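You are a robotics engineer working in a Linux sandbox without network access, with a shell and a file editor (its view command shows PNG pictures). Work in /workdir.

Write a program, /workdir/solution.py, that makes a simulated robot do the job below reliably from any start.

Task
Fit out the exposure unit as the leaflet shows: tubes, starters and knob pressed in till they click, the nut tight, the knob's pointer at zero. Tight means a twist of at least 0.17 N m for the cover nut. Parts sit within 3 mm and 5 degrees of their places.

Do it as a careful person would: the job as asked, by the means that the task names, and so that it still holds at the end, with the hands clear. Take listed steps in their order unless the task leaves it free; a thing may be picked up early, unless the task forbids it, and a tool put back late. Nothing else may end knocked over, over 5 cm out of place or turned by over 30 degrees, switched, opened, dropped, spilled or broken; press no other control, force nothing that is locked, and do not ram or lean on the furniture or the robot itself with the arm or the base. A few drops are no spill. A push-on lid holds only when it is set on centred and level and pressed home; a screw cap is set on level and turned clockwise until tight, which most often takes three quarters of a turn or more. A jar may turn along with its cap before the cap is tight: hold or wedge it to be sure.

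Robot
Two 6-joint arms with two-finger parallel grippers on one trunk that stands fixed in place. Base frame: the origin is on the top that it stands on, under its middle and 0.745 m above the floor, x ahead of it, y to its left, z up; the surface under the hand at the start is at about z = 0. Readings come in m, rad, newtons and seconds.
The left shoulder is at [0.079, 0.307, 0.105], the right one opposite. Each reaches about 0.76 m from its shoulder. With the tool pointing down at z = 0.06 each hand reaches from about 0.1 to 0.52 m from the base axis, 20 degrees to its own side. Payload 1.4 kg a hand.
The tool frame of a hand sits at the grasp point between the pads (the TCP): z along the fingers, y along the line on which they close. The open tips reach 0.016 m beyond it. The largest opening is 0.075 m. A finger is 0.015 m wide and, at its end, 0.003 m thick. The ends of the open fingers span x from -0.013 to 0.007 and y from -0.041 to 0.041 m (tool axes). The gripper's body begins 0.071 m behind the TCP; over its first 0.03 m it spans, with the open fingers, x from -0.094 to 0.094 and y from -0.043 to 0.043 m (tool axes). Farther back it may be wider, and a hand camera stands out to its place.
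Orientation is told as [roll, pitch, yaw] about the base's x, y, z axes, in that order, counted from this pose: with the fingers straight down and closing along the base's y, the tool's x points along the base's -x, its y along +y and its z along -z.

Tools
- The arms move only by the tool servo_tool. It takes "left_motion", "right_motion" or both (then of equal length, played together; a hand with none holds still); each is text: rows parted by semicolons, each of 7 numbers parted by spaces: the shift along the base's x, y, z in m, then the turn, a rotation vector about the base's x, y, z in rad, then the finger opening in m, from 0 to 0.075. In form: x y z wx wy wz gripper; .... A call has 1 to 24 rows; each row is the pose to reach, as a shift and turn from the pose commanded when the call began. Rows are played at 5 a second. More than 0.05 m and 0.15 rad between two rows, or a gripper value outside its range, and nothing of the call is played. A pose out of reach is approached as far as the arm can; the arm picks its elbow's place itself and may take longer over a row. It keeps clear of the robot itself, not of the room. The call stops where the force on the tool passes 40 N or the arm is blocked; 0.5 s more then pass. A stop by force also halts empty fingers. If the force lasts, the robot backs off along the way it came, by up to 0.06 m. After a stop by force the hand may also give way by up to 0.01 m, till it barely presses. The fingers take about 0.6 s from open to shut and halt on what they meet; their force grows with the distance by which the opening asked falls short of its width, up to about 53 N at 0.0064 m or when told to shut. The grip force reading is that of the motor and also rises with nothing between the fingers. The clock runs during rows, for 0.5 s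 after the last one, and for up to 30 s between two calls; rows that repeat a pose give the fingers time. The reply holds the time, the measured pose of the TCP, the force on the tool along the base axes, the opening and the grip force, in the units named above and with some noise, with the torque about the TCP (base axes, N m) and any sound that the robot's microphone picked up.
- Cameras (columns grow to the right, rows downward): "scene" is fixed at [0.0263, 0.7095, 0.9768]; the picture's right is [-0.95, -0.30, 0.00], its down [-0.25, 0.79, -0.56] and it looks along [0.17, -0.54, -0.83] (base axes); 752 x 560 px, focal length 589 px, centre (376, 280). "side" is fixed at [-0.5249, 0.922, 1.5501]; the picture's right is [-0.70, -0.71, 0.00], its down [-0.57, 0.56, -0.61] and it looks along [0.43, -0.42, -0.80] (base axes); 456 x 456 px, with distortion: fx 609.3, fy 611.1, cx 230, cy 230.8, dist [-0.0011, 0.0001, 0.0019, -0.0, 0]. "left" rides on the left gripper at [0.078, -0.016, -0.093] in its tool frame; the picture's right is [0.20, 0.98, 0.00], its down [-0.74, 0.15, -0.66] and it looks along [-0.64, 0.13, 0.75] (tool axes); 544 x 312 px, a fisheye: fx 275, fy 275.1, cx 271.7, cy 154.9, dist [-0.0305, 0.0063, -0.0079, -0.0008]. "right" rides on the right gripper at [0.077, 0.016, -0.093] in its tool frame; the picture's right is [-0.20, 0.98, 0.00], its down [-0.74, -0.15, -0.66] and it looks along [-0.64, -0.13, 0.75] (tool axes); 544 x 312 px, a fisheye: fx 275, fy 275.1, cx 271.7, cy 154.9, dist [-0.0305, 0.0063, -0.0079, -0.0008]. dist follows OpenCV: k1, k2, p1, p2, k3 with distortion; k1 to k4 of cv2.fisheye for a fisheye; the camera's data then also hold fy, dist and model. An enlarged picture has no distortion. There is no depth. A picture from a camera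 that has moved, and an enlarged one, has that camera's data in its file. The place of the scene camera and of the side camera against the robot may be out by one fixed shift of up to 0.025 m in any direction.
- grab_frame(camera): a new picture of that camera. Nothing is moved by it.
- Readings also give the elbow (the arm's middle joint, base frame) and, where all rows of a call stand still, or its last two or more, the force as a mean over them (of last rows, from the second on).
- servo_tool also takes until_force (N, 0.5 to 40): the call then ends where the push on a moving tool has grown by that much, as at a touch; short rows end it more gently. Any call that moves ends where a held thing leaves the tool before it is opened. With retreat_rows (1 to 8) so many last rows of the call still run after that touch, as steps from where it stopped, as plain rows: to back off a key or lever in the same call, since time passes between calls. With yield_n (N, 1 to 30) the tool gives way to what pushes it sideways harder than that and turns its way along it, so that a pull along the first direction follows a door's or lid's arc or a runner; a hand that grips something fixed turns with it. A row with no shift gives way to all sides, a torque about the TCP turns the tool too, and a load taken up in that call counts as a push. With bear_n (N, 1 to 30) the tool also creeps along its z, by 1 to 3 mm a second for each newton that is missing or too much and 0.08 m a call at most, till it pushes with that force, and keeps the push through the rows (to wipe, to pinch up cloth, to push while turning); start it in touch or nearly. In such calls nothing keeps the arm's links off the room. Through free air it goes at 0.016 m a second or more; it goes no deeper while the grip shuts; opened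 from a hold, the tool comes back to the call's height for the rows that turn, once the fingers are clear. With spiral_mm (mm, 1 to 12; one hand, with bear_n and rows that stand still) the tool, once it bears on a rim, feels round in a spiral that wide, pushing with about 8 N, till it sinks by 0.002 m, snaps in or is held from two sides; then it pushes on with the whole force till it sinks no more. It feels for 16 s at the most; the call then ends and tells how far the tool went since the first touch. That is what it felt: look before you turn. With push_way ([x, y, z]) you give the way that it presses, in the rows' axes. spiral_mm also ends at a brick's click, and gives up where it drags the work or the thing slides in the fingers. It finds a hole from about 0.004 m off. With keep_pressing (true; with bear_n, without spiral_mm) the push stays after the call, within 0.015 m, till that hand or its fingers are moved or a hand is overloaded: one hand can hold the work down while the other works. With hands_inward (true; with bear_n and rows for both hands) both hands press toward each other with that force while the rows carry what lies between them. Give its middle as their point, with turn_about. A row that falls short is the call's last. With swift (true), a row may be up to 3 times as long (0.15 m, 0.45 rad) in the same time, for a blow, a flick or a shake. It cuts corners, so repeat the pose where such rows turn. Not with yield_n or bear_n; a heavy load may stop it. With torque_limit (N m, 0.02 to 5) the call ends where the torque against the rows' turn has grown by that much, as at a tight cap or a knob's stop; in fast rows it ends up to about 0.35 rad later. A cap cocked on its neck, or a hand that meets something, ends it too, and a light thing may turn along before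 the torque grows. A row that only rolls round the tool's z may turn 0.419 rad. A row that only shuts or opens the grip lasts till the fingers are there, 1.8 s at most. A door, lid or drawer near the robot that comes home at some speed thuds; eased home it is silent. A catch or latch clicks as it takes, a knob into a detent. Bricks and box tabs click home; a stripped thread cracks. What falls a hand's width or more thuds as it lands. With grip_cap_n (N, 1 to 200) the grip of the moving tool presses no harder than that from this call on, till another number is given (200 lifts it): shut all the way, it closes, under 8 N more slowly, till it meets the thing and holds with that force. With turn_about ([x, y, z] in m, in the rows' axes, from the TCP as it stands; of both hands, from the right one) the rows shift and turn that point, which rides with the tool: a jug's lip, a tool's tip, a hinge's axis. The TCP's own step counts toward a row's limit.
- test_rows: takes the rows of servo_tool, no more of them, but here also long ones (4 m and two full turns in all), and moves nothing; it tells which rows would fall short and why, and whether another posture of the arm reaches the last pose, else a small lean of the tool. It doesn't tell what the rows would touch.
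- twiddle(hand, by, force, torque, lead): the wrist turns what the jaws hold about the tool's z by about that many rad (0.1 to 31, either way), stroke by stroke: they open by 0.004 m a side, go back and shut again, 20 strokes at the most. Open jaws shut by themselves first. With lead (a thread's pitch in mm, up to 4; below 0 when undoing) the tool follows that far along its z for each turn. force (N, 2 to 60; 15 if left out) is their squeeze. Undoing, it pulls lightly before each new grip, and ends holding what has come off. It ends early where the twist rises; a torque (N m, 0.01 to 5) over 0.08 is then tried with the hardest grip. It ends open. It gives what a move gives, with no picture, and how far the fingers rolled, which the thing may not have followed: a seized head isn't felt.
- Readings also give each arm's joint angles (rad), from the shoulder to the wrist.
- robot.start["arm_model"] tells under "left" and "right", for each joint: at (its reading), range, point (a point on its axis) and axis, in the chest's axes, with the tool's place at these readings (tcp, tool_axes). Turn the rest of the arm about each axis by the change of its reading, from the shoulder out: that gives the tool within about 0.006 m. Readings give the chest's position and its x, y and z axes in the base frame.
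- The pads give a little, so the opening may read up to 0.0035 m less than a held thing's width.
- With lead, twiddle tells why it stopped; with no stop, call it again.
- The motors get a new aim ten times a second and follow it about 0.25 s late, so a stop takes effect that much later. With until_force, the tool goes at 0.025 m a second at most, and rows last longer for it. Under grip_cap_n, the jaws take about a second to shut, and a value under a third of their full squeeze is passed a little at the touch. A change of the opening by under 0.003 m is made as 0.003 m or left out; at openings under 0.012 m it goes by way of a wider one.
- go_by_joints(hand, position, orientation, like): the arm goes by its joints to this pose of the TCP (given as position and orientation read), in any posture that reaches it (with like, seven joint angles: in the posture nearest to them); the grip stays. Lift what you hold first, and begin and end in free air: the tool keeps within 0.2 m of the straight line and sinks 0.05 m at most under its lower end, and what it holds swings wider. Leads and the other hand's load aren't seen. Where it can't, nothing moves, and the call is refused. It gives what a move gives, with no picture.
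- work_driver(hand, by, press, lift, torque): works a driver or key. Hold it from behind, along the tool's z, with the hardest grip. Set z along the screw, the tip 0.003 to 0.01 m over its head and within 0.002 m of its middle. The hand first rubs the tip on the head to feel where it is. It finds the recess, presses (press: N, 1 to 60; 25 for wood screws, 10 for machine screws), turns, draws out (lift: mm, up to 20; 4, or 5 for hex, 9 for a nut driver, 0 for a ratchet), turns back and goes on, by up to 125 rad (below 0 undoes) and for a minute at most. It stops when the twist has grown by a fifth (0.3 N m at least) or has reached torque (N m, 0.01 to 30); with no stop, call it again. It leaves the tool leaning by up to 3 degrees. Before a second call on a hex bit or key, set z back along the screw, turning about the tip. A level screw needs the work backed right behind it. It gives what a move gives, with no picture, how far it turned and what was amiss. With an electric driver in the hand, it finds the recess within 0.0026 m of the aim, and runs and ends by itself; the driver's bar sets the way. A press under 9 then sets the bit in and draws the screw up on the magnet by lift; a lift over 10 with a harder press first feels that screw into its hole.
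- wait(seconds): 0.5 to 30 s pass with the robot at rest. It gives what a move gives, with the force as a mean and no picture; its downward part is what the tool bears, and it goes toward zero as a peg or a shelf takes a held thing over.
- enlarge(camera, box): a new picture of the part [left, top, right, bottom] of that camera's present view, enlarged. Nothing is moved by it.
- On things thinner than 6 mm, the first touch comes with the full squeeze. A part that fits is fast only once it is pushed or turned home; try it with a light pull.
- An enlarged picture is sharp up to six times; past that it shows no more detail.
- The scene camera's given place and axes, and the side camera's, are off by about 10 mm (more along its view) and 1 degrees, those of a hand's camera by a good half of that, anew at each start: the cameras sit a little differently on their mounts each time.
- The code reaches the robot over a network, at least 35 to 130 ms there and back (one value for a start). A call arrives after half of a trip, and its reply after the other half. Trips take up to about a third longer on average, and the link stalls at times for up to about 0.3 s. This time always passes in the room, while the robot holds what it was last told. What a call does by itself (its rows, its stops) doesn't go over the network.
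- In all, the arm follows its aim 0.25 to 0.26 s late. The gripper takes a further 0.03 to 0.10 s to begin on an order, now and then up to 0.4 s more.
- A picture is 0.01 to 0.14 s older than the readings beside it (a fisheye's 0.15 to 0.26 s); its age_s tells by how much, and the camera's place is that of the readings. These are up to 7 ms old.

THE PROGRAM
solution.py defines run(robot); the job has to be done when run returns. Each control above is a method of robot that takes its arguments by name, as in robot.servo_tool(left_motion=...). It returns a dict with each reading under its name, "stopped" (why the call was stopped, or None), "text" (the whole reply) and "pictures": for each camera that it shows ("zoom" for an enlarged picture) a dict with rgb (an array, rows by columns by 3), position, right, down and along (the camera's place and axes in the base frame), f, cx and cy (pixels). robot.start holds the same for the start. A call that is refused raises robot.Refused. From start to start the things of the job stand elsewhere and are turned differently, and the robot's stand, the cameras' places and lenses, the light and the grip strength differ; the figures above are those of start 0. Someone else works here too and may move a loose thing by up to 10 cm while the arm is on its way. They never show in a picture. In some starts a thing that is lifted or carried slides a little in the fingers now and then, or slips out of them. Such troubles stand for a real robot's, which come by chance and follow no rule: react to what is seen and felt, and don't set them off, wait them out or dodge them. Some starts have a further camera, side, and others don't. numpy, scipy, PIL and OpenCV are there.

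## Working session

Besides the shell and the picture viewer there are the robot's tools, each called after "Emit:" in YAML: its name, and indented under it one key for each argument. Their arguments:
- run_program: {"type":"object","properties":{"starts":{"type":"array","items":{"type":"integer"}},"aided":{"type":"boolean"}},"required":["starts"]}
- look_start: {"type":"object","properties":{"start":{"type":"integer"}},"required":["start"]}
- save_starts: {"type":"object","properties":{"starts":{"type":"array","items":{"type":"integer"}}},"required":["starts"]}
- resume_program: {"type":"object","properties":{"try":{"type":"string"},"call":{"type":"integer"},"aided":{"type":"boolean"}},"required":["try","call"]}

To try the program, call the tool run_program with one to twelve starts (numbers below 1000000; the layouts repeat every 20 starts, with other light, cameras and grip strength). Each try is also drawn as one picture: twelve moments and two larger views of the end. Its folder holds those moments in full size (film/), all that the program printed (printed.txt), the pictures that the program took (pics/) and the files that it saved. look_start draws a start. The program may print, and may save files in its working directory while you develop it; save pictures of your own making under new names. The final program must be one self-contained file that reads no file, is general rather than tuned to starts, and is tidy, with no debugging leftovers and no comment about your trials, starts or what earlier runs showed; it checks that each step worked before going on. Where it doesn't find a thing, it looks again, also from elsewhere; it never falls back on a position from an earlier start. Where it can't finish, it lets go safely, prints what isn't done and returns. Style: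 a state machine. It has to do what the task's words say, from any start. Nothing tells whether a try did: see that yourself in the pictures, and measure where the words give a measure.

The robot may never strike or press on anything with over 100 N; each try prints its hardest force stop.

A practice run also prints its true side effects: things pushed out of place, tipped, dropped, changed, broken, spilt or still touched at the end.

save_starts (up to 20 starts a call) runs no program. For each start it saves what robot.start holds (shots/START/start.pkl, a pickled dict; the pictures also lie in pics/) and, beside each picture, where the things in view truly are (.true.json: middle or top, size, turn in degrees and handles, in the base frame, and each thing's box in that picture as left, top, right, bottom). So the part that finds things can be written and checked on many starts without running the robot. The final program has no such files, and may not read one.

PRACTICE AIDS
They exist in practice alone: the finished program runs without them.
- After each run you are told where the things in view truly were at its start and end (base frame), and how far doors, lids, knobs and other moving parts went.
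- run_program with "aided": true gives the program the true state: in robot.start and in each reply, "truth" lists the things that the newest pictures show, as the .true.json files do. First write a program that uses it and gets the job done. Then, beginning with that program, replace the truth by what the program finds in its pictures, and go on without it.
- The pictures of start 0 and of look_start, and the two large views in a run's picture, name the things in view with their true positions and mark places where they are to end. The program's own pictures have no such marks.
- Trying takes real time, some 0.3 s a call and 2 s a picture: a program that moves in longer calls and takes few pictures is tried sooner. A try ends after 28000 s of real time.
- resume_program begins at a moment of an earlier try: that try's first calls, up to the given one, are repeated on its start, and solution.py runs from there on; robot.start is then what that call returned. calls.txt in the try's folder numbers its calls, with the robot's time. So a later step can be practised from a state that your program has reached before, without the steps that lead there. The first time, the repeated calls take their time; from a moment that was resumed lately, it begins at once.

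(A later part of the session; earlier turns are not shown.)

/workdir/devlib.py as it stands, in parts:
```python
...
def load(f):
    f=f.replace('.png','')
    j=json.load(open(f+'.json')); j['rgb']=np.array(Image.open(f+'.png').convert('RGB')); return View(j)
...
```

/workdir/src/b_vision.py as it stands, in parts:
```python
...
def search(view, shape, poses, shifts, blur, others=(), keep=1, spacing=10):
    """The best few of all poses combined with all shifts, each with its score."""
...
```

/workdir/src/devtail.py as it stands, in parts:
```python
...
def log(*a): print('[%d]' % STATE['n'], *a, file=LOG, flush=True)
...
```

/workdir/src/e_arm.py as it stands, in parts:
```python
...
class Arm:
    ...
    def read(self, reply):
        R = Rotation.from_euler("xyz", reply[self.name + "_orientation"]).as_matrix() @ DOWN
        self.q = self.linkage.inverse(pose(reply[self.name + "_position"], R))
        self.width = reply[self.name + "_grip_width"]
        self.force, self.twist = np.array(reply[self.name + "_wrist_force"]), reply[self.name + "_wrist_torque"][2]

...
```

```bash
cd /workdir; sed -n 258,395p runs/014_start37/log.txt | cut -c1-250
```

```text
[292] TRIAL nut A ok 6.7
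[294]   slide left (0.0 0.0 18.3)(0.0 0.0 0.0) left (0.4 -0.9 17.6)(-0.1 -0.2 -0.1) F [ -0.4   1.3 -17.5]
[298]   fit f0298_093_unit sup 0.32 n 406 moved (0.0 -0.9 -0.2)(-0.0 0.0 -0.3) pri (1.6 1.3 0.5) post (0.7 0.3 0.4)
[299]   fit f0299_094_unit sup 0.66 n 239 moved (4.0 -2.8 1.1)(-0.3 -0.5 -2.8) pri (1.6 1.3 0.5) post (0.6 0.1 0.3)
[299]   fit f0299_095_nut sup 0.78 n 70 moved (-0.4 0.0 -1.4)(-1.0 -3.1 0.0) pri (0.9 0.5 1.0) post (0.3 0.1 0.3)
[299]   HOLD (-12.0 0.1 6.8)(0.2 0.6 -0.0) grip (0.0 0.1 -0.0)(-0.6 3.3 -0.0) truth-est (6.0 -0.1 -0.8) yaw 127.0 tilt 0 uyaw -93.0
[300]   slide left (4.1 4.5 7.4)(-10.2 -17.9 0.0) left (5.2 4.2 8.9)(-1.1 -1.7 2.2) F [ 4.2 -5.5 -5.5]
[301]   fit f0301_096_unit sup 0.67 n 255 moved (1.6 -1.2 0.4)(-0.0 -0.1 -0.6) pri (1.3 0.9 0.6) post (0.8 0.1 0.3)
[301]   fit f0301_097_nut sup 0.22 n 72 moved (-0.5 0.2 -1.6)(-0.9 -1.7 0.1) pri (0.9 0.6 1.0) post (0.5 0.3 0.3)
[301]   HOLD (-11.3 0.1 6.3)(-0.1 0.3 -0.0) grip (1.4 0.1 -0.3)(-0.8 -14.7 0.1) truth-est (5.3 -0.1 -0.3) yaw 124.0 tilt 0 uyaw -93.0
[305]   home left (8.9 1.4 10.7)(-10.1 -17.5 1.9) -> (10.6 0.5 7.7)(-0.1 -1.4 0.4) in 4
[306]   GROPE (-15.3 2.2 6.6)(0.9 1.4 -0.0) F [-3.4 -1.4  1.6]
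[306] TRIAL nut B ok 6.6
[308]   slide left (0.0 0.0 18.4)(0.0 0.0 0.0) left (9.3 -3.4 17.7)(-1.3 -2.5 0.0) F [ -2.   -2.2 -18.2]
[312]   fit f0312_098_unit sup 0.22 n 342 moved (-0.4 1.7 -0.1)(0.1 0.1 0.1) pri (1.7 1.4 0.6) post (0.9 0.3 0.4)
[313]   fit f0313_099_unit sup 0.20 n 245 moved (-1.2 0.9 -0.3)(0.1 0.1 -0.2) pri (1.7 1.4 0.6) post (0.6 0.2 0.4)
[313]   fit f0313_100_nut sup 0.83 n 76 moved (0.0 -0.1 -0.6)(-3.0 -5.2 0.1) pri (0.9 0.6 1.0) post (0.3 0.2 0.2)
[313]   HOLD (0.4 -0.4 29.5)(-3.3 -5.9 0.0) grip (1.4 0.1 0.2)(-0.9 -8.8 0.1) truth-est (17.6 -8.6 -0.5) yaw 126.0 tilt 7 uyaw -98.0
[314]   slide left (4.8 -7.4 -13.4)(20.7 15.8 0.6) left (-2.3 -2.4 -6.5)(0.3 1.2 0.4) F [-3.4  2.6 -1.3]
[315]   fit f0315_101_unit sup 0.15 n 214 moved (0.2 -0.2 -0.1)(-0.0 0.0 0.1) pri (1.7 1.4 0.6) post (0.6 0.2 0.4)
[315]   fit f0315_102_nut sup 0.82 n 78 moved (-0.3 0.2 -0.3)(-3.0 -5.0 -1.0) pri (0.9 0.6 1.0) post (0.3 0.1 0.3)
[315]   HOLD (4.4 -1.2 22.3)(17.1 8.7 -0.0) grip (1.7 0.1 -0.0)(-0.9 -8.8 0.1) truth-est (16.6 -8.8 -0.3) yaw 126.0 tilt 19 uyaw -98.0
[318] STATE recover t 748 cpu 154
[322]   fit f0322_103_nut sup 0.79 n 86 moved (-0.1 0.0 -0.6)(-5.1 -3.0 0.1) pri (0.6 0.9 1.0) post (0.2 0.2 0.1)
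[323]   slide left (0.3 -0.2 -26.1)(0.6 0.0 0.0) left (-0.4 -0.6 -1.0)(0.1 0.4 -0.1) F [1.4 0.7 0.8]
[324]   GROPE (-182.7 -221.4 -54.3)(0.2 -0.1 0.0) F [-0.3  1.   6. ]
[326]   fingers left (0.0335,) width 0.0334 0.3 moved (-0.1 -0.1 0.1)(0.0 -0.0 -0.0)
[327] STATE survey t 768 cpu 157
[329]   fingers left (0.075,) width 0.0746 0.0 moved (-0.0 -0.1 0.4)(-0.0 -0.1 -0.0)
[329]  LOOK (-182.7 -343.4 10.0) left
[331]  NOTE nut (-197.0 -335.6 11.8) up -0.00 sup 0.75 shown 1.00 truth-est (7.0 -3.4 -9.8) yaw 84.0 tilt 90 uyaw -98.0
[331] STATE choose t 774 cpu 158
[331] STATE fetch t 774 cpu 160 nut right cost 7.2 (-197.0 -335.6 11.8) -> (-118.9 -224.2 8.0) grip (5.8 0.0 9.9) z [ 0.6427 -0.0127 -0.766 ]
[335]   fit f0335_104_nut sup 0.55 n 105 moved (-12.6 4.6 -8.2)(-0.4 0.6 -2.8) pri (10.9 8.1 3.3) post (0.2 0.1 0.1)
[336]   fingers right (np.float64(0.035199999999999995),) width 0.0350 0.1 moved (-0.2 0.2 -1.0)(0.1 -0.0 -0.2)
[337]   TEXT servo_tool {} None ["right hand out of reach, approached as far as the arm can: row 3 (row 3: the arm would meet the robot's body; short by 0.009 m and 0.035 rad)"]
[337] TROUBLE Trouble('something is under the right hand')
[337] STATE recover t 792 cpu 161
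[339]   fingers right (np.float64(0.035199999999999995),) width 0.0350 0.1 moved (0.1 0.1 0.2)(-0.0 -0.0 -0.1)
[340] STATE survey t 797 cpu 161
[342]  LOOK (-198.4 -335.1 10.0) left
[344]  NOTE nut (-199.5 -337.3 11.8) up 0.00 sup 0.68 shown 1.00 truth-est (9.5 -1.7 -9.8) yaw 84.0 tilt 90 uyaw -98.0
[344] STATE choose t 806 cpu 163
[344] STATE fetch t 806 cpu 165 nut right cost 11.4 (-199.5 -337.3 11.8) -> (-151.2 -305.9 9.6) grip (-10.1 0.0 7.3) z [ 0.7959 -0.0659 -0.6018]
[348]   fingers right (0.075,) width 0.0750 0.1 moved (0.1 0.0 -0.4)(-0.2 -0.0 -0.0)
[349]   fit f0349_105_nut sup 0.69 n 154 moved (0.5 0.4 0.1)(0.0 -0.1 -0.7) pri (5.3 5.3 1.7) post (0.1 0.2 0.6)
[350]   fingers right (np.float64(0.035199999999999995),) width 0.0350 0.1 moved (0.3 0.1 -0.1)(-0.1 -0.1 0.3)
[351] TROUBLE Trouble('something is under the right hand')
[351] STATE recover t 828 cpu 166
[353]   fingers right (np.float64(0.035199999999999995),) width 0.0350 0.0 moved (-0.0 0.1 0.1)(-0.0 0.0 0.0)
[354] STATE survey t 833 cpu 166
[359]  LOOK (-199.2 -337.0 10.0) left
[361]  NOTE nut (-192.8 -336.0 11.8) up -0.00 sup 0.73 shown 1.00 truth-est (2.8 -3.0 -9.8) yaw 84.0 tilt 90 uyaw -98.0
[361] STATE choose t 853 cpu 167
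[361] STATE fetch t 853 cpu 170 nut right cost 11.2 (-192.8 -336.0 11.8) -> (-155.3 -127.5 9.6) grip (-10.1 0.0 7.3) z [ 0.6832  0.4136 -0.6018]
[366]   fingers right (0.075,) width 0.0750 0.0 moved (0.1 0.0 -0.1)(-0.1 -0.1 0.2)
[367]   fit f0367_106_nut sup 0.65 n 160 moved (-6.1 -1.1 -0.0)(-0.0 -0.2 -0.6) pri (4.8 4.8 1.4) post (0.1 0.2 0.6)
[368]   fingers right (np.float64(0.035199999999999995),) width 0.0350 0.0 moved (-0.1 -0.1 -0.1)(-0.1 0.0 0.1)
[369] TROUBLE Trouble('something is under the right hand')
[369] STATE recover t 880 cpu 171
[371]   fingers right (np.float64(0.035199999999999995),) width 0.0350 0.0 moved (0.2 0.1 0.1)(-0.1 0.1 0.1)
[372] STATE survey t 884 cpu 171
[372] TROUBLE Trouble('the right arm has no free way')
[372] STATE recover t 884 cpu 173
[374]   fingers right (np.float64(0.035199999999999995),) width 0.0350 0.0 moved (-0.0 0.1 0.1)(-0.0 -0.0 0.0)
[375] STATE survey t 892 cpu 173
[378]   fingers right (0.075,) width 0.0750 0.1 moved (-0.2 -0.2 -0.1)(0.2 0.0 -0.2)
[378]  LOOK (-197.1 -337.0 10.0) right
[380]  NOTE nut (-197.2 -336.8 11.8) up 0.00 sup 0.71 shown 1.00 truth-est (7.2 -2.2 -9.8) yaw 84.0 tilt 90 uyaw -98.0
[380] STATE choose t 898 cpu 175
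[380] STATE fetch t 898 cpu 177 nut right cost 9.4 (-197.2 -336.8 11.8) -> (-139.0 -282.0 9.6) grip (-9.5 0.0 8.5) z [ 0.7187 -0.0296 -0.6947]
[383]   fit f0383_107_nut sup 0.67 n 151 moved (-1.4 0.3 -0.3)(-0.0 0.2 0.1) pri (4.6 4.7 1.3) post (0.1 0.2 0.5)
[384]   fingers right (np.float64(0.035199999999999995),) width 0.0350 0.1 moved (-0.2 0.1 -0.5)(-0.1 -0.2 -0.0)
[385]   slide right (-8.5 4.5 -28.1)(3.0 -0.7 -0.7) left (-7.0 2.9 -1.4)(2.3 0.6 -1.1) F [-1.2  0.1  0.5]
[386]   fit f0386_108_nut sup 0.68 n 163 moved (1.0 -0.7 -0.5)(-0.1 -0.1 -0.3) pri (2.5 2.7 1.0) post (0.0 0.1 0.4)
[387]   slide right (-6.0 2.3 -21.8)(2.2 0.5 -1.4) left (-3.2 3.1 -1.5)(2.0 0.8 -1.6) F [ 1.1 -0.7  2.1]
[390]   TEXT servo_tool {} None ["right hand out of reach, approached as far as the arm can: row 1 (row 1: the arm would meet the robot's body; short by 0.003 m and 0.017 rad)"]
[391]   TEXT servo_tool {} None ["right hand out of reach, approached as far as the arm can: row 2 (row 2: the arm would meet the robot's body; short by 0.004 m and 0.052 rad)"]
[391]   home right (-3.2 3.2 -1.5)(2.0 0.8 -1.6) -> (-3.1 2.6 -2.3)(-0.0 1.2 0.1) in 4
[392]   fingers right (0, 200) width 0.0226 60.0 moved (-1.2 1.5 -1.3)(0.3 0.5 0.1)
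[393]   slide right (0.0 0.0 40.0)(0.0 0.0 0.0) left (-4.8 9.5 2.5)(1.6 -2.2 2.3) F [-0.6 -1.1 -1.6]
[394]   fit f0394_109_nut sup 0.64 n 128 moved (-0.7 -0.3 1.8)(-0.0 -0.4 -0.2) pri (1.0 0.4 1.0) post (0.0 0.2 0.4)
[394]   HOLD  grip (-1.1 0.1 -4.0)(-0.1 0.8 0.0) truth-est (6.6 -1.8 -10.6) yaw 83.0 tilt 88 uyaw -98.0
[394] STATE shift t 922 cpu 180
[398]   fit f0398_110_nut sup 0.76 n 128 moved (-1.5 -0.0 1.2)(0.1 0.4 -0.0) pri (1.0 0.3 1.0) post (0.4 0.1 0.1)
[399] TROUBLE Trouble('something is under the right hand')
[399] STATE recover t 938 cpu 181
[401]   TEXT servo_tool {} None ["right hand out of reach, approached as far as the arm can: row 9 (row 9: the arm would meet the robot's body; short by 0.005 m and 0.017 rad)"]
[402]   TEXT servo_tool {} None ["right hand out of reach, approached as far as the arm can: row 1 (row 1: the arm would meet the robot's body; short by 0.003 m and 0.07 rad)"]
[403]   fit f0403_111_nut sup 0.72 n 128 moved (-1.0 -0.4 1.5)(-0.2 0.2 -0.2) pri (0.7 0.9 0.9) post (0.3 0.2 0.2)
[404]   TEXT servo_tool {} None ["right hand out of reach, approached as far as the arm can: row 3 (row 3: the arm would meet the robot's body; short by 0.015 m and 0.07 rad)"]
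[405]   TEXT servo_tool {} stopped in row 19 (right hand): the arm was blocked (upper arm on something outside); the commanded pose is now the measured one ['the right upper arm leant on something, up to 54 N', 'hardest press of base, trunk or arm so
[405] TROUBLE Trouble('the right arm was stopped: stopped in row 19 (right hand): the arm was blocked (upper arm on something outside); the commanded pose is now the measured one')
[405] STATE recover t 953 cpu 184
[406]   TEXT servo_tool {} None ['the right upper arm leant on something, up to 28 N', 'hardest press of base, trunk or arm so far: 53 N']
[407]   TEXT servo_tool {} None ['the right upper arm leant on something, up to 6 N', 'hardest press of base, trunk or arm so far: 53 N']
[407]   fingers right (0.0346,) width 0.0345 0.0 moved (1.3 -4.8 1.5)(-1.3 -0.6 -0.0)
[408]   TEXT servo_tool {} None ['the right upper arm leant on something, up to 26 N', 'hardest press of base, trunk or arm so far: 53 N']
[408] STATE survey t 958 cpu 184
[408] TROUBLE Trouble('the right arm has no free way')
[408] STATE recover t 958 cpu 187
[409]   TEXT servo_tool {} None ['the right upper arm leant on something, up to 27 N', 'hardest press of base, trunk or arm so far: 53 N']
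[410]   TEXT servo_tool {} None ['hardest press of base, trunk or arm so far: 53 N']
[410]   fingers right (0.0346,) width 0.0346 0.0 moved (-0.2 -0.0 0.2)(-0.0 0.0 0.0)
[411]   TEXT servo_tool {} None ['the right upper arm leant on something, up to 12 N', 'hardest press of base, trunk or arm so far: 53 N']
[411] STATE survey t 966 cpu 187
[411] TROUBLE Trouble('the right arm has no free way')
[411] STATE recover t 966 cpu 189
[412]   TEXT servo_tool {} None ['the right upper arm leant on something, up to 13 N', 'hardest press of base, trunk or arm so far: 53 N']
[413]   TEXT servo_tool {} None ['hardest press of base, trunk or arm so far: 53 N']
[413]   fingers right (0.0346,) width 0.0346 0.1 moved (-0.0 0.0 0.0)(0.0 -0.1 -0.1)
[414]   TEXT servo_tool {} None ['hardest press of base, trunk or arm so far: 53 N']
[414] STATE survey t 973 cpu 189
[414] TROUBLE Trouble('the right arm has no free way')
[414] STATE recover t 973 cpu 192
[415]   TEXT servo_tool {} None ['hardest press of base, trunk or arm so far: 53 N']
[416]   TEXT servo_tool {} None ['hardest press of base, trunk or arm so far: 53 N']
[416]   fingers right (0.0346,) width 0.0346 0.0 moved (0.0 0.0 0.0)(0.0 0.0 0.0)
[417]   TEXT servo_tool {} stopped in row 9 (right hand): the arm was blocked (forearm on something outside); the commanded pose is now the measured one ['the right forearm leant on something, up to 46 N', 'hardest press of base, trunk or arm so far:
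[417] TROUBLE Trouble('the right arm was stopped: stopped in row 9 (right hand): the arm was blocked (forearm on something outside); the commanded pose is now the measured one')
[417] STATE recover t 981 cpu 192
[418]   TEXT servo_tool {} None ['hardest press of base, trunk or arm so far: 53 N']
[419]   TEXT servo_tool {} None ['hardest press of base, trunk or arm so far: 53 N']
[419]   fingers right (0.0346,) width 0.0346 0.1 moved (0.1 -0.0 0.0)(0.0 0.0 -0.0)
[420]   TEXT servo_tool {} None ['the right forearm leant on something, up to 26 N', 'hardest press of base, trunk or arm so far: 53 N']
[420] STATE finish t 985 cpu 192
[420] TROUBLE Trouble('the right arm has no free way')
[420] STATE recover t 985 cpu 195
[421]   TEXT servo_tool {} None ['the right forearm leant on something, up to 24 N', 'hardest press of base, trunk or arm so far: 53 N']
[422]   TEXT servo_tool {} None ['the right forearm leant on something, up to 6 N', 'hardest press of base, trunk or arm so far: 53 N']
[422]   fingers right (0.0346,) width 0.0346 0.0 moved (0.3 -0.2 0.0)(-0.0 0.0 -0.0)
[423]   TEXT servo_tool {} stopped in row 9 (right hand): the arm was blocked (forearm on something outside); the commanded pose is now the measured one ['the right forearm leant on something, up to 43 N', 'hardest press of base, trunk or arm so far:
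[423] TROUBLE Trouble('the right arm was stopped: stopped in row 9 (right hand): the arm was blocked (forearm on something outside); the commanded pose is now the measured one')
[423] STATE recover t 993 cpu 195
[424]   TEXT servo_tool {} None ['hardest press of base, trunk or arm so far: 53 N']
[425]   TEXT servo_tool {} None ['hardest press of base, trunk or arm so far: 53 N']
[425]   fingers right (0.0346,) width 0.0346 0.2 moved (0.0 0.0 0.0)(0.0 0.0 0.0)
[426]   TEXT servo_tool {} None ['the right forearm leant on something, up to 21 N', 'hardest press of base, trunk or arm so far: 53 N']
```

View /workdir/runs/014_start37/film.png

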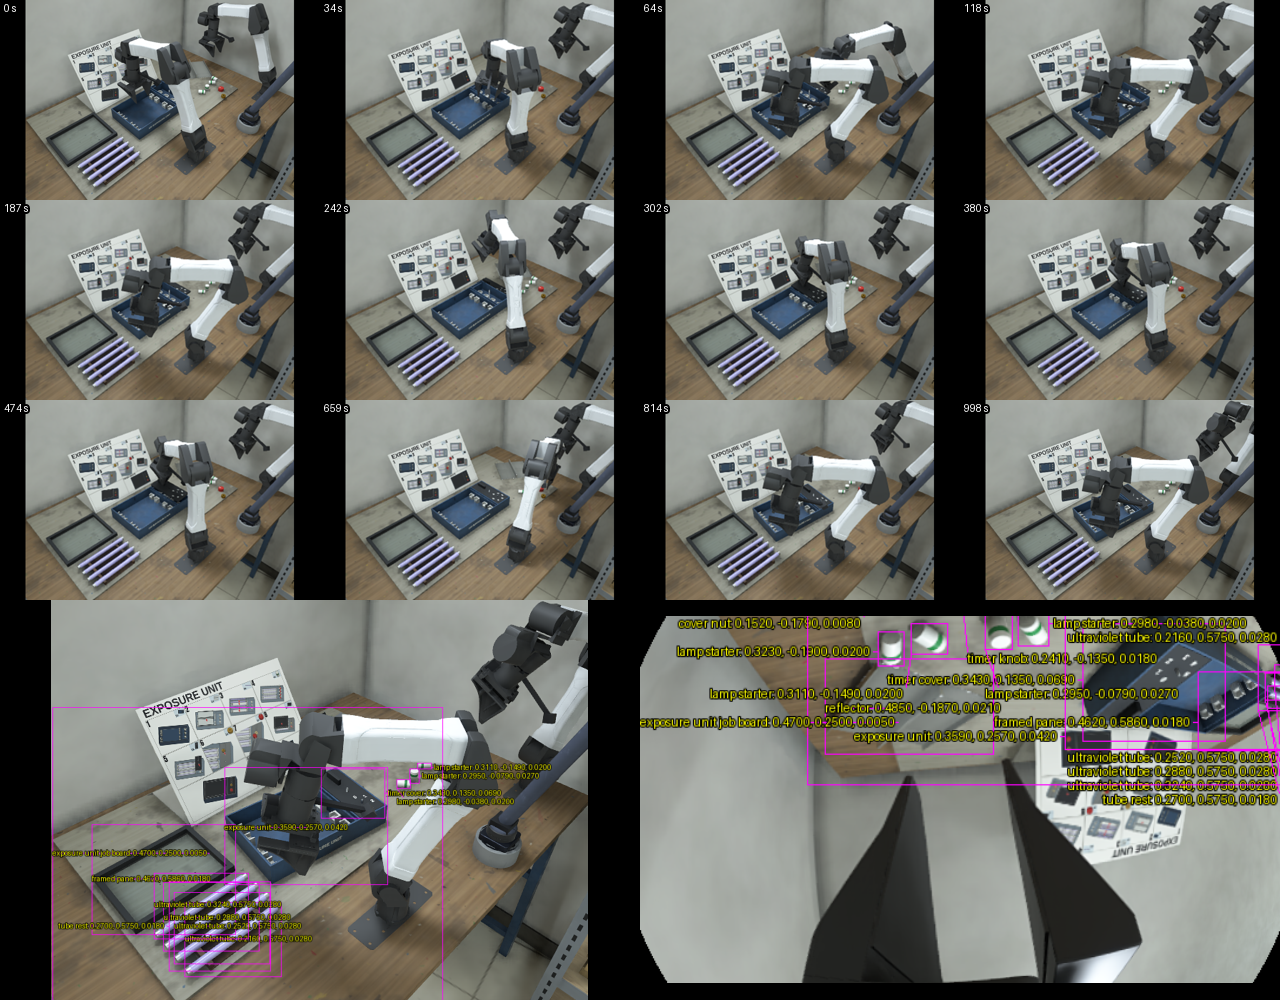

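```bash
cd /workdir; cat ck.py; cat src/d_linkage.py; cat > /tmp/a.py <<'E'
exec(open('/workdir/ck.py').read())
import pickle,glob
tr=pickle.load(open('runs/014_start37/trace.pkl','rb'))
print(sorted(glob.glob('runs/014_start37/ck_*')))
for e in tr:
    if e['n'] in (334,337,351,369,385,387,390,392,393,397,399,401,402,404,405,406,409,417,423) :
        L=[l for l in e['text'].split('\n') if l.startswith(('right_position','right_elbow','right_orient'))]
        print(e['n'],e['name'],np.round(e['q'],2),L)
E
python3 /tmp/a.py
```

```text
# offline: load a checkpoint with the present sources
import pickle, sys, glob, json, time, os
exec(''.join(open(f).read()+'\n\n' for f in sorted(glob.glob('/workdir/src/[a-z]_*.py'))))
from PIL import Image
np.set_printoptions(precision=4, suppress=True, linewidth=200)
SHARED = {('kind', i): k for i, k in enumerate(KINDS)}
SHARED.update({('seat', i, j): x for i, k in enumerate(KINDS) for j, x in enumerate(k.seats)})
def load_ck(path, robot=None):
    class U(pickle.Unpickler):
        def persistent_load(s, k): return robot if k == ('robot',) else globals()[k[1]] if k[0] == 'cls' else SHARED[k]
    return U(open(path, 'rb')).load()
def pic(f,g=1.0):
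    d=json.load(open(f[:-4]+'.json')); d['rgb']=np.array(Image.open(f).convert('RGB')); return View(d,g)
class _R: pass
def gains_of(run,name,memo={}):
    if (run,name) not in memo:
        r=_R(); r.start=pickle.load(open('/workdir/shots/%d/start.pkl'%int(run.split('start')[-1]),'rb')); memo[run,name]=Arm(r,name,[]).gains
    return memo[run,name]
def frames(run,last=10**9):
    return [k+1 for k,l in enumerate([l.split() for l in open(f'{run}/calls.txt') if l[0].isdigit()]) if l[3]=='grab_frame' and k<last]
def overlay(view, bodies, others=(), r=0):
    im = view.rgb.copy()
    for sh, T, col in bodies:
        o = Outline(view, sh, T, others, 4)
        for u, v in view.project(apply(T, o.P)): cv2.circle(im, (int(round(u)), int(round(v))), r, col, -1)
    return im
def view_at(run, n, job):
    """the grab_frame picture of call n with the calibration of job"""
    calls=[l.split() for l in open(f'{run}/calls.txt') if l[0].isdigit()]
    k=sum(c[3]=='grab_frame' for c in calls[:n]); assert calls[n-1][3]=='grab_frame', calls[n-1]
    files=sorted([f for f in glob.glob(f'{run}/pics/*.png') if f.endswith(('left.png','right.png')) and not os.path.basename(f).startswith('000')],key=lambda f:int(os.path.basename(f).split('_')[0]))
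    f=files[k-1]; a=job.arms[f.endswith('right.png')]
    tr=[e for e in pickle.load(open(f'{run}/trace.pkl','rb')) if e['name']==a.name]
    e=[e for e in tr if e['n']<n][-1]; nx=[e for e in tr if e['n']>n]
    a.q=e['q']; a.aim=nx[0]['aim0'] if nx else a.q.copy(); a.load=e['load']; a.width=float(re.search(a.name+r'_grip_width: (\S+)',e['text']).group(1))
    v=pic(f,a.gains if hasattr(a,"gains") else gains_of(run,a.name)); v.T=a.lens.T=a.tool@a.mount; v.cover=[(hand_shape(a.width,slack=0.001),a.tool)]
    return a,v
# ---------------------------------------------------------------- arm geometry

class Linkage:
    """Closed-form kinematics of an arm, for one set of joint angles or for many at once.

    The right arm is the mirror image of the left one. Poses are in the robot's base frame."""

    REACH, UPPER, FORE, WRIST, TOOL = 0.02, 0.264, np.array([-0.06, 0.245]), 0.074, np.array([0.044, 0, 0.1662])

    def __init__(self, model, chest, side):
        self.mirror = np.outer([1, side, 1, 1], [1, side, 1, 1])
        self.foot = (np.array([*model["point"][0][:2], model["point"][1][2]]) + chest) * (1, side, 1)
        self.low, self.high = np.array(model["range"])[[0, 1, 3, 4, 5, 6]].T
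        self.side = side

    def frames(self, q):
        """For a left arm: a point on each joint's axis, those axes, and the tool's pose."""
        yaw, shoulder, elbow, wrist, swing, roll = np.moveaxis(np.asarray(q, float)[..., None], -2, 0)
        out = np.cos(yaw) * EX - np.sin(yaw) * EY
        across = np.cross(EZ, out)

        def pitched(angle):
            return np.cos(angle) * out - np.sin(angle) * EZ, np.sin(angle) * out + np.cos(angle) * EZ

        fore, hand = pitched(shoulder + elbow), pitched(shoulder + elbow + wrist)
        p2 = self.foot + self.REACH * out
        p3 = p2 + self.UPPER * pitched(shoulder)[1]
        p4 = p3 + self.FORE[0] * fore[0] + self.FORE[1] * fore[1]
        p5 = p4 + self.WRIST * hand[1]
        z = np.sin(swing) * hand[1] - np.cos(swing) * across
        x = np.cos(roll) * hand[0] - np.sin(roll) * np.cross(z, hand[0])
        T = np.zeros(z.shape[:-1] + (4, 4))
        T[..., :3, :] = np.stack([x, np.cross(z, x), z, p5 + self.TOOL[0] * x + self.TOOL[2] * z], -1)
        T[..., 3, 3] = 1
        points = np.stack([self.foot + 0 * out, p2, p3, p4, p5, p5], -2)
        return points, np.stack([0 * out - EZ, across, across, across, -hand[0], -z], -2), T

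    def forward(self, q):
        return self.frames(q)[2] * self.mirror

    def joints(self, q):
        """The places of the joints and their axes."""
        points, axes, _ = self.frames(q)
        return points * (1, self.side, 1), axes * (self.side, 1, self.side)

    def inverse(self, T):
        """The joint angles for tool poses T; not a number where a pose is out of reach."""
        T = T * self.mirror
        x, z = T[..., :3, 0], T[..., :3, 2]
        w = T[..., :3, 3] - self.TOOL[0] * x - self.TOOL[2] * z - self.foot
        out = unit(w * (1, 1, 0))
        across = np.cross(EZ, out)
        swing = np.arccos(np.clip(-(z * across).sum(-1), -1, 1))
        pitch = np.arctan2(-(z * out).sum(-1), -z[..., 2]) + np.pi
        rest = np.cos(pitch)[..., None] * out - np.sin(pitch)[..., None] * EZ
        roll = np.arctan2(-(x * np.cross(z, rest)).sum(-1), (x * rest).sum(-1))
        r = (w * out).sum(-1) - self.REACH - self.WRIST * np.sin(pitch)
        h = w[..., 2] - self.WRIST * np.cos(pitch)
        fore = norm(self.FORE)
        cosine = (r * r + h * h - self.UPPER ** 2 - fore ** 2) / (2 * self.UPPER * fore)
        bend = np.arccos(np.where(np.abs(cosine) < 1, cosine, np.nan))
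        shoulder = np.arctan2(r, h) - np.arctan2(fore * np.sin(bend), self.UPPER + fore * np.cos(bend))
        elbow = bend - np.arctan2(*self.FORE)
        return np.stack([np.arctan2(-out[..., 1], out[..., 0]), shoulder, elbow, pitch - shoulder - elbow, swing, roll], -1)

    def room(self, q):
        """How far the joint angles are from their limits and from the stretched elbow."""
        low = np.maximum(self.low, (-2.0, -1.3, 0.55, -1.5, 0.5, -3))
        return np.nan_to_num(np.minimum(q - low, self.high - q).min(-1), nan=-9.0)

    def weight_torques(self, q, force, point, own=1):
        """The torque about each joint from the arm's own weight and from a vertical force at a point of the tool."""
        points, axes, T = self.frames(q)
        p2, p3, p4, p5 = (points[..., k, :] for k in (1, 2, 3, 4))
        masses = [(1, 1.0, (p2 + p3) / 2), (2, 0.9, (p3 + p4) / 2), (2, 0.45, p4), (3, 0.4, p5), (5, 0.9, p5 + 0.05 * T[..., :3, 2])]
        loads = [(last, -9.8 * kg * own * EZ, at) for last, kg, at in masses] + [(5, force, T[..., :3, :3] @ point + T[..., :3, 3])]
        return sum((axes * np.cross(at[..., None, :] - points, f)).sum(-1) * (np.arange(6) <= last) for last, f, at in loads)
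['runs/014_start37/ck_0068_choose.pkl', 'runs/014_start37/ck_0255_seat.pkl', 'runs/014_start37/ck_0267_check.pkl', 'runs/014_start37/ck_0269_choose.pkl', 'runs/014_start37/ck_0331_choose.pkl', 'runs/014_start37/ck_0344_choose.pkl', 'runs/014_start37/ck_0361_choose.pkl', 'runs/014_start37/ck_0380_choose.pkl', 'runs/014_start37/ck_0420_finish.pkl', 'runs/014_start37/ck_0426_finish.pkl']
334 right [ 1.5  -0.16  2.27  1.01  2.4   1.6 ] ['right_position: [0.1694, -0.0829, 0.0717]', 'right_orientation: [0.057, -0.831, -0.131]', 'right_elbow: [0.0581, -0.322, 0.3659]']
337 right [ 1.52 -0.11  2.3   0.97  2.4   1.65] ['right_position: [0.1652, -0.0797, 0.056]', 'right_orientation: [0.056, -0.831, -0.148]', 'right_elbow: [0.0599, -0.3081, 0.3678]']
351 right [ 1.53 -0.3   2.48  0.76  1.96 -1.46] ['right_position: [0.1714, -0.0906, 0.0562]', 'right_orientation: [-0.248, 0.353, 2.913]', 'right_elbow: [0.0581, -0.3569, 0.3582]']
369 right [ 1.54 -0.29  2.51  0.73  1.96 -1.45] ['right_position: [0.17, -0.0926, 0.0482]', 'right_orientation: [-0.246, 0.355, 2.911]', 'right_elbow: [0.058, -0.354, 0.3579]']
385 right [ 1.65 -0.18  2.53  0.68  2.1  -1.32] ['right_position: [0.164, -0.0892, 0.04]', 'right_orientation: [-0.271, 0.473, 2.874]', 'right_elbow: [0.0622, -0.3269, 0.3652]']
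387 right [ 1.67 -0.13  2.58  0.57  2.11 -1.3 ] ['right_position: [0.1611, -0.0901, 0.0199]', 'right_orientation: [-0.277, 0.477, 2.875]', 'right_elbow: [0.0613, -0.313, 0.367]']
390 right [ 1.68 -0.12  2.59  0.56  2.11 -1.26] ['right_position: [0.1598, -0.0894, 0.0195]', 'right_orientation: [-0.311, 0.469, 2.831]', 'right_elbow: [0.0609, -0.3118, 0.3669]']
392 right [ 1.68 -0.12  2.59  0.55  2.11 -1.26] ['right_position: [0.1587, -0.0878, 0.0183]', 'right_orientation: [-0.314, 0.459, 2.831]', 'right_elbow: [0.0609, -0.3118, 0.3669]']
393 right [ 1.64 -0.24  2.48  0.79  2.06 -1.26] ['right_position: [0.1628, -0.0974, 0.0554]', 'right_orientation: [-0.272, 0.429, 2.81]', 'right_elbow: [0.0632, -0.3421, 0.362]']
397 right [1.24 0.02 2.19 0.7  2.25 1.32] ['right_position: [0.2244, -0.0364, 0.0455]', 'right_orientation: [0.105, -0.707, -0.203]', 'right_elbow: [0.0681, -0.275, 0.369]']
399 right [1.26 0.07 2.18 0.6  2.28 1.36] ['right_position: [0.2299, -0.0136, 0.0404]', 'right_orientation: [0.211, -0.733, -0.289]', 'right_elbow: [0.071, -0.2641, 0.3679]']
401 right [ 1.47 -0.31  2.5   0.79  2.09  0.32] ['right_position: [0.1472, -0.1385, 0.0339]', 'right_orientation: [-0.454, -0.312, 1.182]', 'right_elbow: [0.054, -0.3591, 0.357]']
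402 right [ 1.47 -0.3   2.5   0.79  2.09  0.31] ['right_position: [0.1476, -0.1388, 0.0339]', 'right_orientation: [-0.456, -0.307, 1.187]', 'right_elbow: [0.054, -0.3591, 0.357]']
404 right [ 1.47 -0.29  2.52  0.76  2.09  0.31] ['right_position: [0.1481, -0.1405, 0.0267]', 'right_orientation: [-0.457, -0.303, 1.188]', 'right_elbow: [0.0541, -0.356, 0.358]']
405 right [ 1.27 -0.53  2.64  0.85  2.06  1.01] ['right_position: [0.1468, -0.1735, 0.0197]', 'right_orientation: [-0.108, -0.508, 0.243]', 'right_elbow: [0.0259, -0.4091, 0.3321]']
406 right [ 1.27 -0.53  2.64  0.85  2.06  1.  ] ['right_position: [0.1469, -0.1734, 0.0195]', 'right_orientation: [-0.115, -0.508, 0.258]', 'right_elbow: [0.026, -0.408, 0.333]']
409 right [ 1.27 -0.53  2.48  1.07  2.07  0.98] ['right_position: [0.1476, -0.1812, 0.0584]', 'right_orientation: [-0.19, -0.48, 0.298]', 'right_elbow: [0.026, -0.4079, 0.333]']
417 right [ 1.24 -0.52  2.07  1.41  2.07  0.97] ['right_position: [0.1549, -0.1733, 0.1619]', 'right_orientation: [-0.138, -0.511, 0.258]', 'right_elbow: [0.0229, -0.405, 0.3339]']
423 right [ 1.21 -0.51  1.91  1.43  2.05  0.94] ['right_position: [0.1629, -0.1562, 0.202]', 'right_orientation: [-0.012, -0.562, 0.193]', 'right_elbow: [0.0211, -0.4009, 0.3359]']
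```

```bash
cd /workdir; grep -n "TRIAL\|TROUBLE\|STATE\|blocked" runs/014_start28/log.txt | cut -c1-200 | sed -n 1,70p; cat runs/014_start28/printed.txt | head | cut -c1-250
```

```text
1:[0] STATE set_up t 0 cpu 1
23:[29] STATE survey t 70 cpu 14
47:[59] STATE choose t 216 cpu 100
48:[59] STATE fetch t 216 cpu 100 timer cover right cost 1.3 (63.4 -217.7 13.0) -> (0.0 -122.0 60.0) grip (34.3 0.0 13.2) z [ 0.4067  0.     -0.9135]
69:[86] TRIAL timer cover A ok 0.3
81:[97] TRIAL timer cover B ok 1.3
93:[109] TRIAL timer cover C ok 2.3
107:[123] TRIAL timer cover A FAIL 19.6
121:[138] TRIAL timer cover B FAIL 19.4
135:[150] TRIAL timer cover C FAIL 19.6
147:[160] TRIAL timer cover A FAIL 19.6
159:[171] TRIAL timer cover B FAIL 19.7
171:[184] TRIAL timer cover C FAIL 19.5
177:[190] STATE recover t 479 cpu 126
182:[199] STATE survey t 498 cpu 128
189:[210] STATE choose t 547 cpu 153
190:[210] STATE fetch t 547 cpu 153 timer cover right cost 1.5 (61.5 -215.5 13.0) -> (0.0 -122.0 60.0) grip (33.2 0.0 12.6) z [ 0.5299  0.     -0.848 ]
201:[224] STATE seat t 571 cpu 154
212:[236] STATE release t 600 cpu 158
214:[239] STATE check t 605 cpu 158
218:[241] STATE choose t 605 cpu 159
219:[241] STATE fetch t 605 cpu 159 nut right cost 0.2 (-193.7 -225.0 8.9) -> (0.0 -122.0 67.0) grip (3.7 0.0 11.2) z [ 0.3522  0.2034 -0.9135]
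241:[263] TRIAL nut A ok 6.9
253:[276] TRIAL nut B ok 6.8
265:[287] TRIAL nut C ok 6.6
279:[300] TRIAL nut A FAIL 11.5
293:[313] TRIAL nut B ok 6.5
299:[321] STATE recover t 777 cpu 175
304:[329] STATE survey t 794 cpu 177
308:[333] STATE choose t 801 cpu 179
309:[333] STATE fetch t 801 cpu 181 nut left cost 11.2 (-210.4 -229.3 2.8) -> (-170.7 -25.2 10.1) grip (-9.5 0.0 8.5) z [ 0.4419  0.4668 -0.766 ]
320:[347] STATE shift t 831 cpu 184
325:[356] STATE choose t 854 cpu 186
326:[356] STATE fetch t 854 cpu 186 nut left cost 0.2 (-170.1 -24.1 8.0) -> (0.0 -122.0 67.0) grip (-3.7 0.0 11.2) z [ 0.3522 -0.2034 -0.9135]
338:[367] STATE seat t 873 cpu 188
351:[378] STATE release t 902 cpu 190
353:[381] STATE choose t 906 cpu 190
354:[381] STATE fetch t 906 cpu 190 knob right cost 0.2 (-145.2 -375.7 9.0) -> (-56.0 -122.0 64.0) grip (-1.9 -1.9 11.6) z [ 0.1949  0.1949 -0.9613]
377:[402] TRIAL knob A FAIL 10.9
389:[415] TRIAL knob B ok 2.2
401:[429] TRIAL knob C FAIL 9.9
415:[443] TRIAL knob A FAIL 11.1
429:[460] TRIAL knob B FAIL 10.7
443:[475] TRIAL knob C FAIL 10.8
455:[489] TRIAL knob A ok 2.3
467:[503] TRIAL knob B FAIL 9.9
479:[516] TRIAL knob C ok 2.2
491:[529] TRIAL knob A ok 2.4
503:[542] TRIAL knob B FAIL 10.5
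515:[553] TRIAL knob C ok 2.0
517:[555] STATE seat t 1280 cpu 223
528:[567] STATE press t 1307 cpu 226
534:[571] STATE release t 1314 cpu 226
536:[574] STATE dial t 1320 cpu 226
549:[591] STATE check t 1343 cpu 229
553:[593] STATE choose t 1343 cpu 230
554:[593] STATE finish t 1343 cpu 230
Setback: something is under the right hand.
Setback: something is under the right hand.
Not fitted: reflector (1), tube (4), starter (4), pane (1)
calls 595 t 1352 cpu 230 mem 334
```

```bash
cd /workdir; cat > /tmp/b.py <<'E'
import re,glob,collections
import numpy as np
# unit fit support by context
for run in sorted(glob.glob('runs/013*')+glob.glob('runs/014*')):
    state=None; kind=None; out=collections.defaultdict(list)
    for l in open(run+'/log.txt'):
        m=re.search(r'STATE (\w+)',l)
        if m:
            state=m.group(1)
            if state=='fetch': kind=re.search(r'cpu \d+ (.*?) (left|right)',l).group(1)
        m=re.search(r'\[(\d+)\].*fit f\S+_unit sup (\S+) n (\d+)',l)
        if m and (float(m.group(2))<0.5 or int(m.group(3))<12): out[(kind,state)].append('%s:%s/%s'%m.groups())
    print(run, dict(out))
E
python3 /tmp/b.py; grep -h "meet the robot" runs/01[34]*/log.txt | wc -l; grep -c "meet the robot" runs/01[134]*/log.txt
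```

```text
runs/013_start12 {('reflector', 'seat'): ['112:0.85/8', '113:0.00/0']}
runs/013_start15 {}
runs/013_start19 {}
runs/013_start4 {}
runs/013_start5 {}
runs/013_start6 {('reflector', 'seat'): ['176:0.83/9']}
runs/013_start7 {('pane', 'seat'): ['797:0.48/268', '798:0.46/204']}
runs/014_start28 {}
runs/014_start29 {}
runs/014_start30 {}
runs/014_start31 {('nut', 'fetch'): ['328:0.34/407', '342:0.19/519', '343:0.07/123'], ('nut', 'seat'): ['467:0.04/463', '468:0.03/127', '470:0.05/58'], ('knob', 'fetch'): ['495:0.12/504', '496:0.11/693', '498:0.05/387', '509:0.17/442', '510:0.14/633', '512:0.07/213', '522:0.15/434', '523:0.13/629', '525:0.07/214', '534:0.16/430', '535:0.13/574', '537:0.07/421', '546:0.15/434', '547:0.16/602', '549:0.07/306', '560:0.15/459', '561:0.16/581', '563:0.09/190', '575:0.16/475', '576:0.15/591', '578:0.08/465', '588:0.16/426', '589:0.13/652', '591:0.08/304', '601:0.13/430', '602:0.17/562', '604:0.07/310', '614:0.17/428', '615:0.16/646', '617:0.07/481', '624:0.14/433', '625:0.13/641', '627:0.07/305', '636:0.15/439', '637:0.16/641', '639:0.13/127'], ('knob', 'seat'): ['652:0.13/429', '653:0.14/723', '655:0.12/135', '696:0.16/434', '697:0.12/616', '699:0.08/216']}
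runs/014_start35 {}
runs/014_start36 {}
runs/014_start37 {('nut', 'fetch'): ['298:0.32/406', '312:0.22/342', '313:0.20/245', '315:0.15/214']}
runs/014_start38 {}
6
runs/011_start0/log.txt:0
runs/011_start1/log.txt:0
runs/011_start2/log.txt:0
runs/011_start3/log.txt:0
runs/013_start12/log.txt:0
runs/013_start15/log.txt:0
runs/013_start19/log.txt:0
runs/013_start4/log.txt:0
runs/013_start5/log.txt:0
runs/013_start6/log.txt:0
runs/013_start7/log.txt:0
runs/014_start28/log.txt:0
runs/014_start29/log.txt:0
runs/014_start30/log.txt:0
runs/014_start31/log.txt:0
runs/014_start35/log.txt:0
runs/014_start36/log.txt:0
runs/014_start37/log.txt:6
runs/014_start38/log.txt:0
```

```bash
cd /workdir; sed -n 81,181p runs/014_start28/log.txt | grep -v "fit f" | cut -c1-220; echo; sed -n 293,303p runs/014_start28/log.txt | cut -c1-220
```

```text
[97] TRIAL timer cover B ok 1.3
[99]   slide right (0.0 0.0 33.7)(0.0 0.0 0.0) left (1.5 -0.1 -4.2)(-0.4 0.6 -0.2) F [-4.2 -4.7 -3.1]
[102]   HOLD (2.4 -1.9 35.3)(-0.4 -0.5 0.1) grip (-1.0 0.1 1.0)(0.1 0.1 -0.2) truth-est (-0.4 -0.1 -0.3) yaw -90.0 tilt 1
[103]   slide right (-2.3 -5.4 -12.2)(12.5 0.5 -0.0) left (-0.3 -0.5 4.6)(0.4 -0.7 0.0) F [ 3.3  4.1 -0.3]
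[104]   HOLD (-0.6 -3.5 19.6)(11.7 0.9 -0.1) grip (-0.8 0.1 0.8)(0.1 -0.1 -0.1) truth-est (0.6 0.5 -1.6) yaw -90.0 tilt 12
[106]   home right (0.8 -0.7 4.2)(0.3 -0.9 0.0) -> (0.4 0.2 -0.5)(-0.2 -0.3 -0.3) in 2
[109]   GROPE (-0.9 -1.3 2.3)(0.4 -0.1 0.5) F [3.8 4.1 2.1]
[109] TRIAL timer cover C ok 2.3
[111]   slide right (0.0 0.0 32.7)(0.0 0.0 0.0) left (1.3 0.4 -6.6)(-0.5 0.6 0.1) F [-4.  -3.9 -3.8]
[115]   HOLD (-1.8 -2.6 28.8)(-1.0 0.7 -0.4) grip (-0.9 -0.0 0.9)(0.2 -0.1 -0.0) truth-est (-0.2 -0.4 0.2) yaw -90.0 tilt 1
[116]   slide right (1.6 -3.3 -4.6)(8.5 -0.8 0.4) left (-0.5 -0.9 2.8)(0.3 -0.3 -0.2) F [ 3.3  4.9 -0.4]
[117]   HOLD (-0.1 -3.5 21.2)(7.4 0.3 0.2) grip (-0.8 0.1 0.8)(0.0 -0.1 -0.1) truth-est (0.1 0.5 -1.2) yaw -90.0 tilt 8
[119]   home right (0.1 -0.6 2.7)(0.2 -0.3 -0.2) -> (0.3 0.4 0.7)(-0.0 -0.2 0.1) in 2
[120]   GROPE (1.3 -6.0 19.7)(7.7 -0.3 -0.3) F [ 3.3  2.8 -0.4]
[121]   GROPE (0.3 8.0 22.9)(7.9 -1.0 -0.2) F [-3.3 -4.8 -3.1]
[123]   GROPE (-0.5 2.7 19.6)(1.9 -1.6 0.7) F [2.  4.1 6.7]
[123] TRIAL timer cover A FAIL 19.6
[125]   slide right (0.0 0.0 15.4)(0.0 0.0 0.0) left (-0.0 0.4 -1.7)(-0.3 0.3 0.1) F [-3.6 -2.4 -3.9]
[128]   HOLD (0.1 -0.6 45.0)(0.7 -1.0 0.3) grip (-0.9 0.1 0.9)(0.1 0.0 -0.1) truth-est (-0.1 0.6 -0.0) yaw -90.0 tilt 2
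[129]   slide right (0.2 -7.5 -22.3)(11.4 1.1 -0.1) left (0.7 0.1 2.3)(0.7 -0.2 -0.4) F [3.6 3.9 0.3]
[130]   HOLD (-0.5 -6.3 21.5)(11.3 0.4 0.3) grip (-0.8 0.1 0.8)(0.1 -0.2 -0.1) truth-est (0.5 0.3 -1.5) yaw -90.0 tilt 12
[134]   home right (0.6 1.3 2.2)(0.7 -0.4 -0.4) -> (-0.4 1.9 -0.1)(0.4 0.1 -0.0) in 4
[135]   GROPE (0.4 -2.5 16.2)(12.6 -0.3 0.2) F [ 1.7  0.4 -0.3]
[136]   GROPE (-0.3 -1.8 19.5)(11.1 -0.9 -0.2) F [-1.7 -4.8 -2.7]
[138]   GROPE (0.2 2.1 19.4)(1.8 -1.7 0.9) F [1.7 3.  5.7]
[138] TRIAL timer cover B FAIL 19.4
[140]   slide right (0.0 0.0 15.6)(0.0 0.0 0.0) left (0.4 0.2 -3.6)(-0.3 0.4 0.1) F [-2.8 -2.2 -2.9]
[143]   HOLD (-0.0 -1.1 44.3)(0.6 -1.1 0.4) grip (-0.9 0.0 0.8)(-0.0 -0.0 -0.1) truth-est (0.0 0.1 -0.3) yaw -90.0 tilt 2
[144]   slide right (0.3 -6.2 -21.6)(11.4 1.2 -0.3) left (-0.3 0.1 2.8)(0.2 -0.6 -0.1) F [ 3.2  3.9 -0.1]
[145]   HOLD (-0.1 -4.4 21.3)(11.8 0.8 0.0) grip (-0.8 0.1 0.7)(0.1 -0.1 -0.1) truth-est (0.1 0.4 -1.3) yaw -90.0 tilt 12
[146]   home right (0.3 0.2 2.4)(0.3 -0.7 -0.1) -> (0.1 0.4 -0.1)(0.1 -0.6 0.0) in 1
[147]   GROPE (1.0 -6.4 19.2)(12.3 -0.4 -0.3) F [3.5 2.4 1.2]
[148]   GROPE (2.8 1.9 21.2)(12.4 -1.7 0.2) F [-4.  -4.1 -1.8]
[150]   GROPE (1.8 1.9 19.6)(1.7 -2.2 0.7) F [1.6 2.9 6.3]
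[150] TRIAL timer cover C FAIL 19.6
[152]   slide right (0.0 0.0 15.4)(0.0 0.0 0.0) left (0.4 1.1 -4.8)(-0.3 0.2 -0.0) F [-2.9 -3.3 -3.5]
[155]   HOLD (-1.1 -1.2 42.5)(0.6 -0.8 0.5) grip (-0.9 0.1 0.8)(-0.0 -0.1 -0.1) truth-est (0.1 0.2 -0.5) yaw -89.0 tilt 2
[156]   slide right (1.3 -4.9 -19.2)(6.9 0.9 -0.4) left (-0.3 0.8 3.1)(0.5 -0.4 -0.4) F [ 3.1  3.8 -0.3]
[157]   HOLD (0.7 -5.9 21.0)(6.9 0.4 0.4) grip (-0.8 0.1 0.8)(0.0 -0.0 -0.1) truth-est (0.3 -0.1 -1.0) yaw -90.0 tilt 7
[158]   home right (-0.6 1.9 2.9)(0.7 -0.4 -0.5) -> (0.1 0.9 0.4)(-0.0 -0.3 -0.3) in 1
[160]   GROPE (0.1 1.0 19.6)(1.7 -1.8 0.8) F [2.2 3.4 6.7]
[160] TRIAL timer cover A FAIL 19.6
[162]   slide right (0.0 0.0 15.4)(0.0 0.0 0.0) left (1.4 0.6 -3.3)(-0.2 0.1 -0.1) F [-1.9 -2.4 -2.6]
[165]   HOLD (0.0 -2.0 44.0)(0.5 -1.1 0.2) grip (-0.9 0.0 0.8)(0.1 -0.1 -0.1) truth-est (-0.0 0.0 -1.0) yaw -90.0 tilt 2
[166]   slide right (0.3 -6.0 -21.2)(11.6 1.1 -0.0) left (1.4 0.4 2.4)(0.6 -0.3 -0.6) F [ 3.   3.9 -0.9]
[167]   HOLD (-0.8 -6.1 21.6)(11.5 0.4 0.5) grip (-0.9 0.0 0.7)(0.1 -0.2 -0.0) truth-est (0.8 0.1 -1.6) yaw -89.0 tilt 12
[168]   home right (0.9 1.1 2.1)(0.6 -0.4 -0.5) -> (-0.4 -0.0 0.2)(0.0 0.1 -0.4) in 1
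[171]   GROPE (1.0 1.8 19.7)(1.7 -1.9 0.7) F [2.3 3.  5.5]
[171] TRIAL timer cover B FAIL 19.7
[173]   slide right (0.0 0.0 15.3)(0.0 0.0 0.0) left (1.4 0.2 0.6)(-0.2 0.1 -0.1) F [-2.2 -2.5 -3.8]
[178]   HOLD (1.1 -1.0 31.9)(-0.2 -0.1 0.1) grip (-1.0 0.1 0.8)(0.1 -0.1 -0.1) truth-est (-0.1 -0.0 0.1) yaw -90.0 tilt 1
[179]   slide right (-1.1 -6.3 -8.6)(12.3 0.1 -0.1) left (1.0 1.5 2.0)(0.9 -0.2 -0.6) F [ 3.2  3.3 -0.6]
[180]   HOLD (-1.3 -6.4 21.9)(11.2 0.5 0.5) grip (-0.8 0.1 0.6)(-0.0 -0.2 -0.0) truth-est (1.3 0.4 -0.9) yaw -89.0 tilt 11
[181]   home right (1.4 2.3 1.8)(0.9 -0.4 -0.6) -> (-0.2 0.6 0.7)(0.3 -0.1 -0.2) in 1
[184]   GROPE (1.3 1.6 19.5)(1.5 -1.7 1.0) F [2.  2.9 6.3]
[184] TRIAL timer cover C FAIL 19.5
[186]   slide right (0.0 0.0 15.5)(0.0 0.0 0.0) left (0.5 0.9 -2.4)(-0.2 0.4 -0.2) F [-2.2 -3.3 -3.4]
[189]   HOLD (0.8 -1.8 45.4)(0.4 -1.4 0.5) grip (-0.9 0.0 0.8)(0.1 -0.1 -0.1) truth-est (0.2 -0.2 -0.4) yaw -89.0 tilt 2
[190] STATE recover t 479 cpu 126
[195]   slide right (-0.3 1.0 -24.1)(-0.3 -0.0 0.0) left (0.7 1.4 -5.9)(-0.1 0.6 0.2) F [1.4 0.4 1.5]
[196]   GROPE (62.4 -94.3 -44.8)(0.5 -0.3 0.0) F [-0.1  0.1  2.4]
[198]   fingers right (0.0215,) width 0.0213 0.1 moved (0.4 -0.6 -0.0)(-0.1 0.0 -0.1)

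[313] TRIAL nut B ok 6.5
[315]   slide right (0.0 0.0 18.5)(0.0 0.0 0.0) left (0.6 0.5 3.4)(0.0 -0.0 -0.1) F [-0.5 -0.5 -3.2]
[319]   fit f0319_105_unit sup 0.64 n 580 moved (-0.5 -0.2 0.2)(0.0 0.0 0.0) pri (1.5 1.4 0.8) post (0.4 0.3 0.3)
[320]   fit f0320_106_unit sup 0.68 n 402 moved (-0.1 -0.0 0.1)(-0.0 -0.0 -0.0) pri (0.4 0.3 0.3) post (0.2 0.1 0.2)
[320]   fit f0320_107_nut sup 0.80 n 82 moved (-0.5 -0.4 0.2)(-0.7 0.9 0.0) pri (0.9 0.6 1.0) post (0.3 0.1 0.2)
[320]   HOLD (-0.9 -0.7 21.5)(-0.5 0.8 -0.0) grip (0.4 -0.0 0.5)(-0.2 1.2 0.0) truth-est (-0.1 0.7 -0.5) yaw 176.0 tilt 1
[321] STATE recover t 777 cpu 175
[324]   fit f0324_108_nut sup 0.83 n 90 moved (-0.3 -0.2 0.0)(-0.6 1.2 0.1) pri (0.9 0.5 1.0) post (0.2 0.1 0.2)
[325]   slide right (1.9 -1.6 -31.2)(-0.6 0.2 0.1) left (2.8 0.6 -3.3)(0.0 -0.1 0.1) F [-0.4  0.1  1.8]
[326]   GROPE (-195.2 -104.4 -53.2)(-1.2 7.9 0.0) F [-1.7  0.3  6.4]
[328]   fingers right (0.0344,) width 0.0343 0.0 moved (1.0 -0.5 0.1)(0.1 0.0 -0.2)
```

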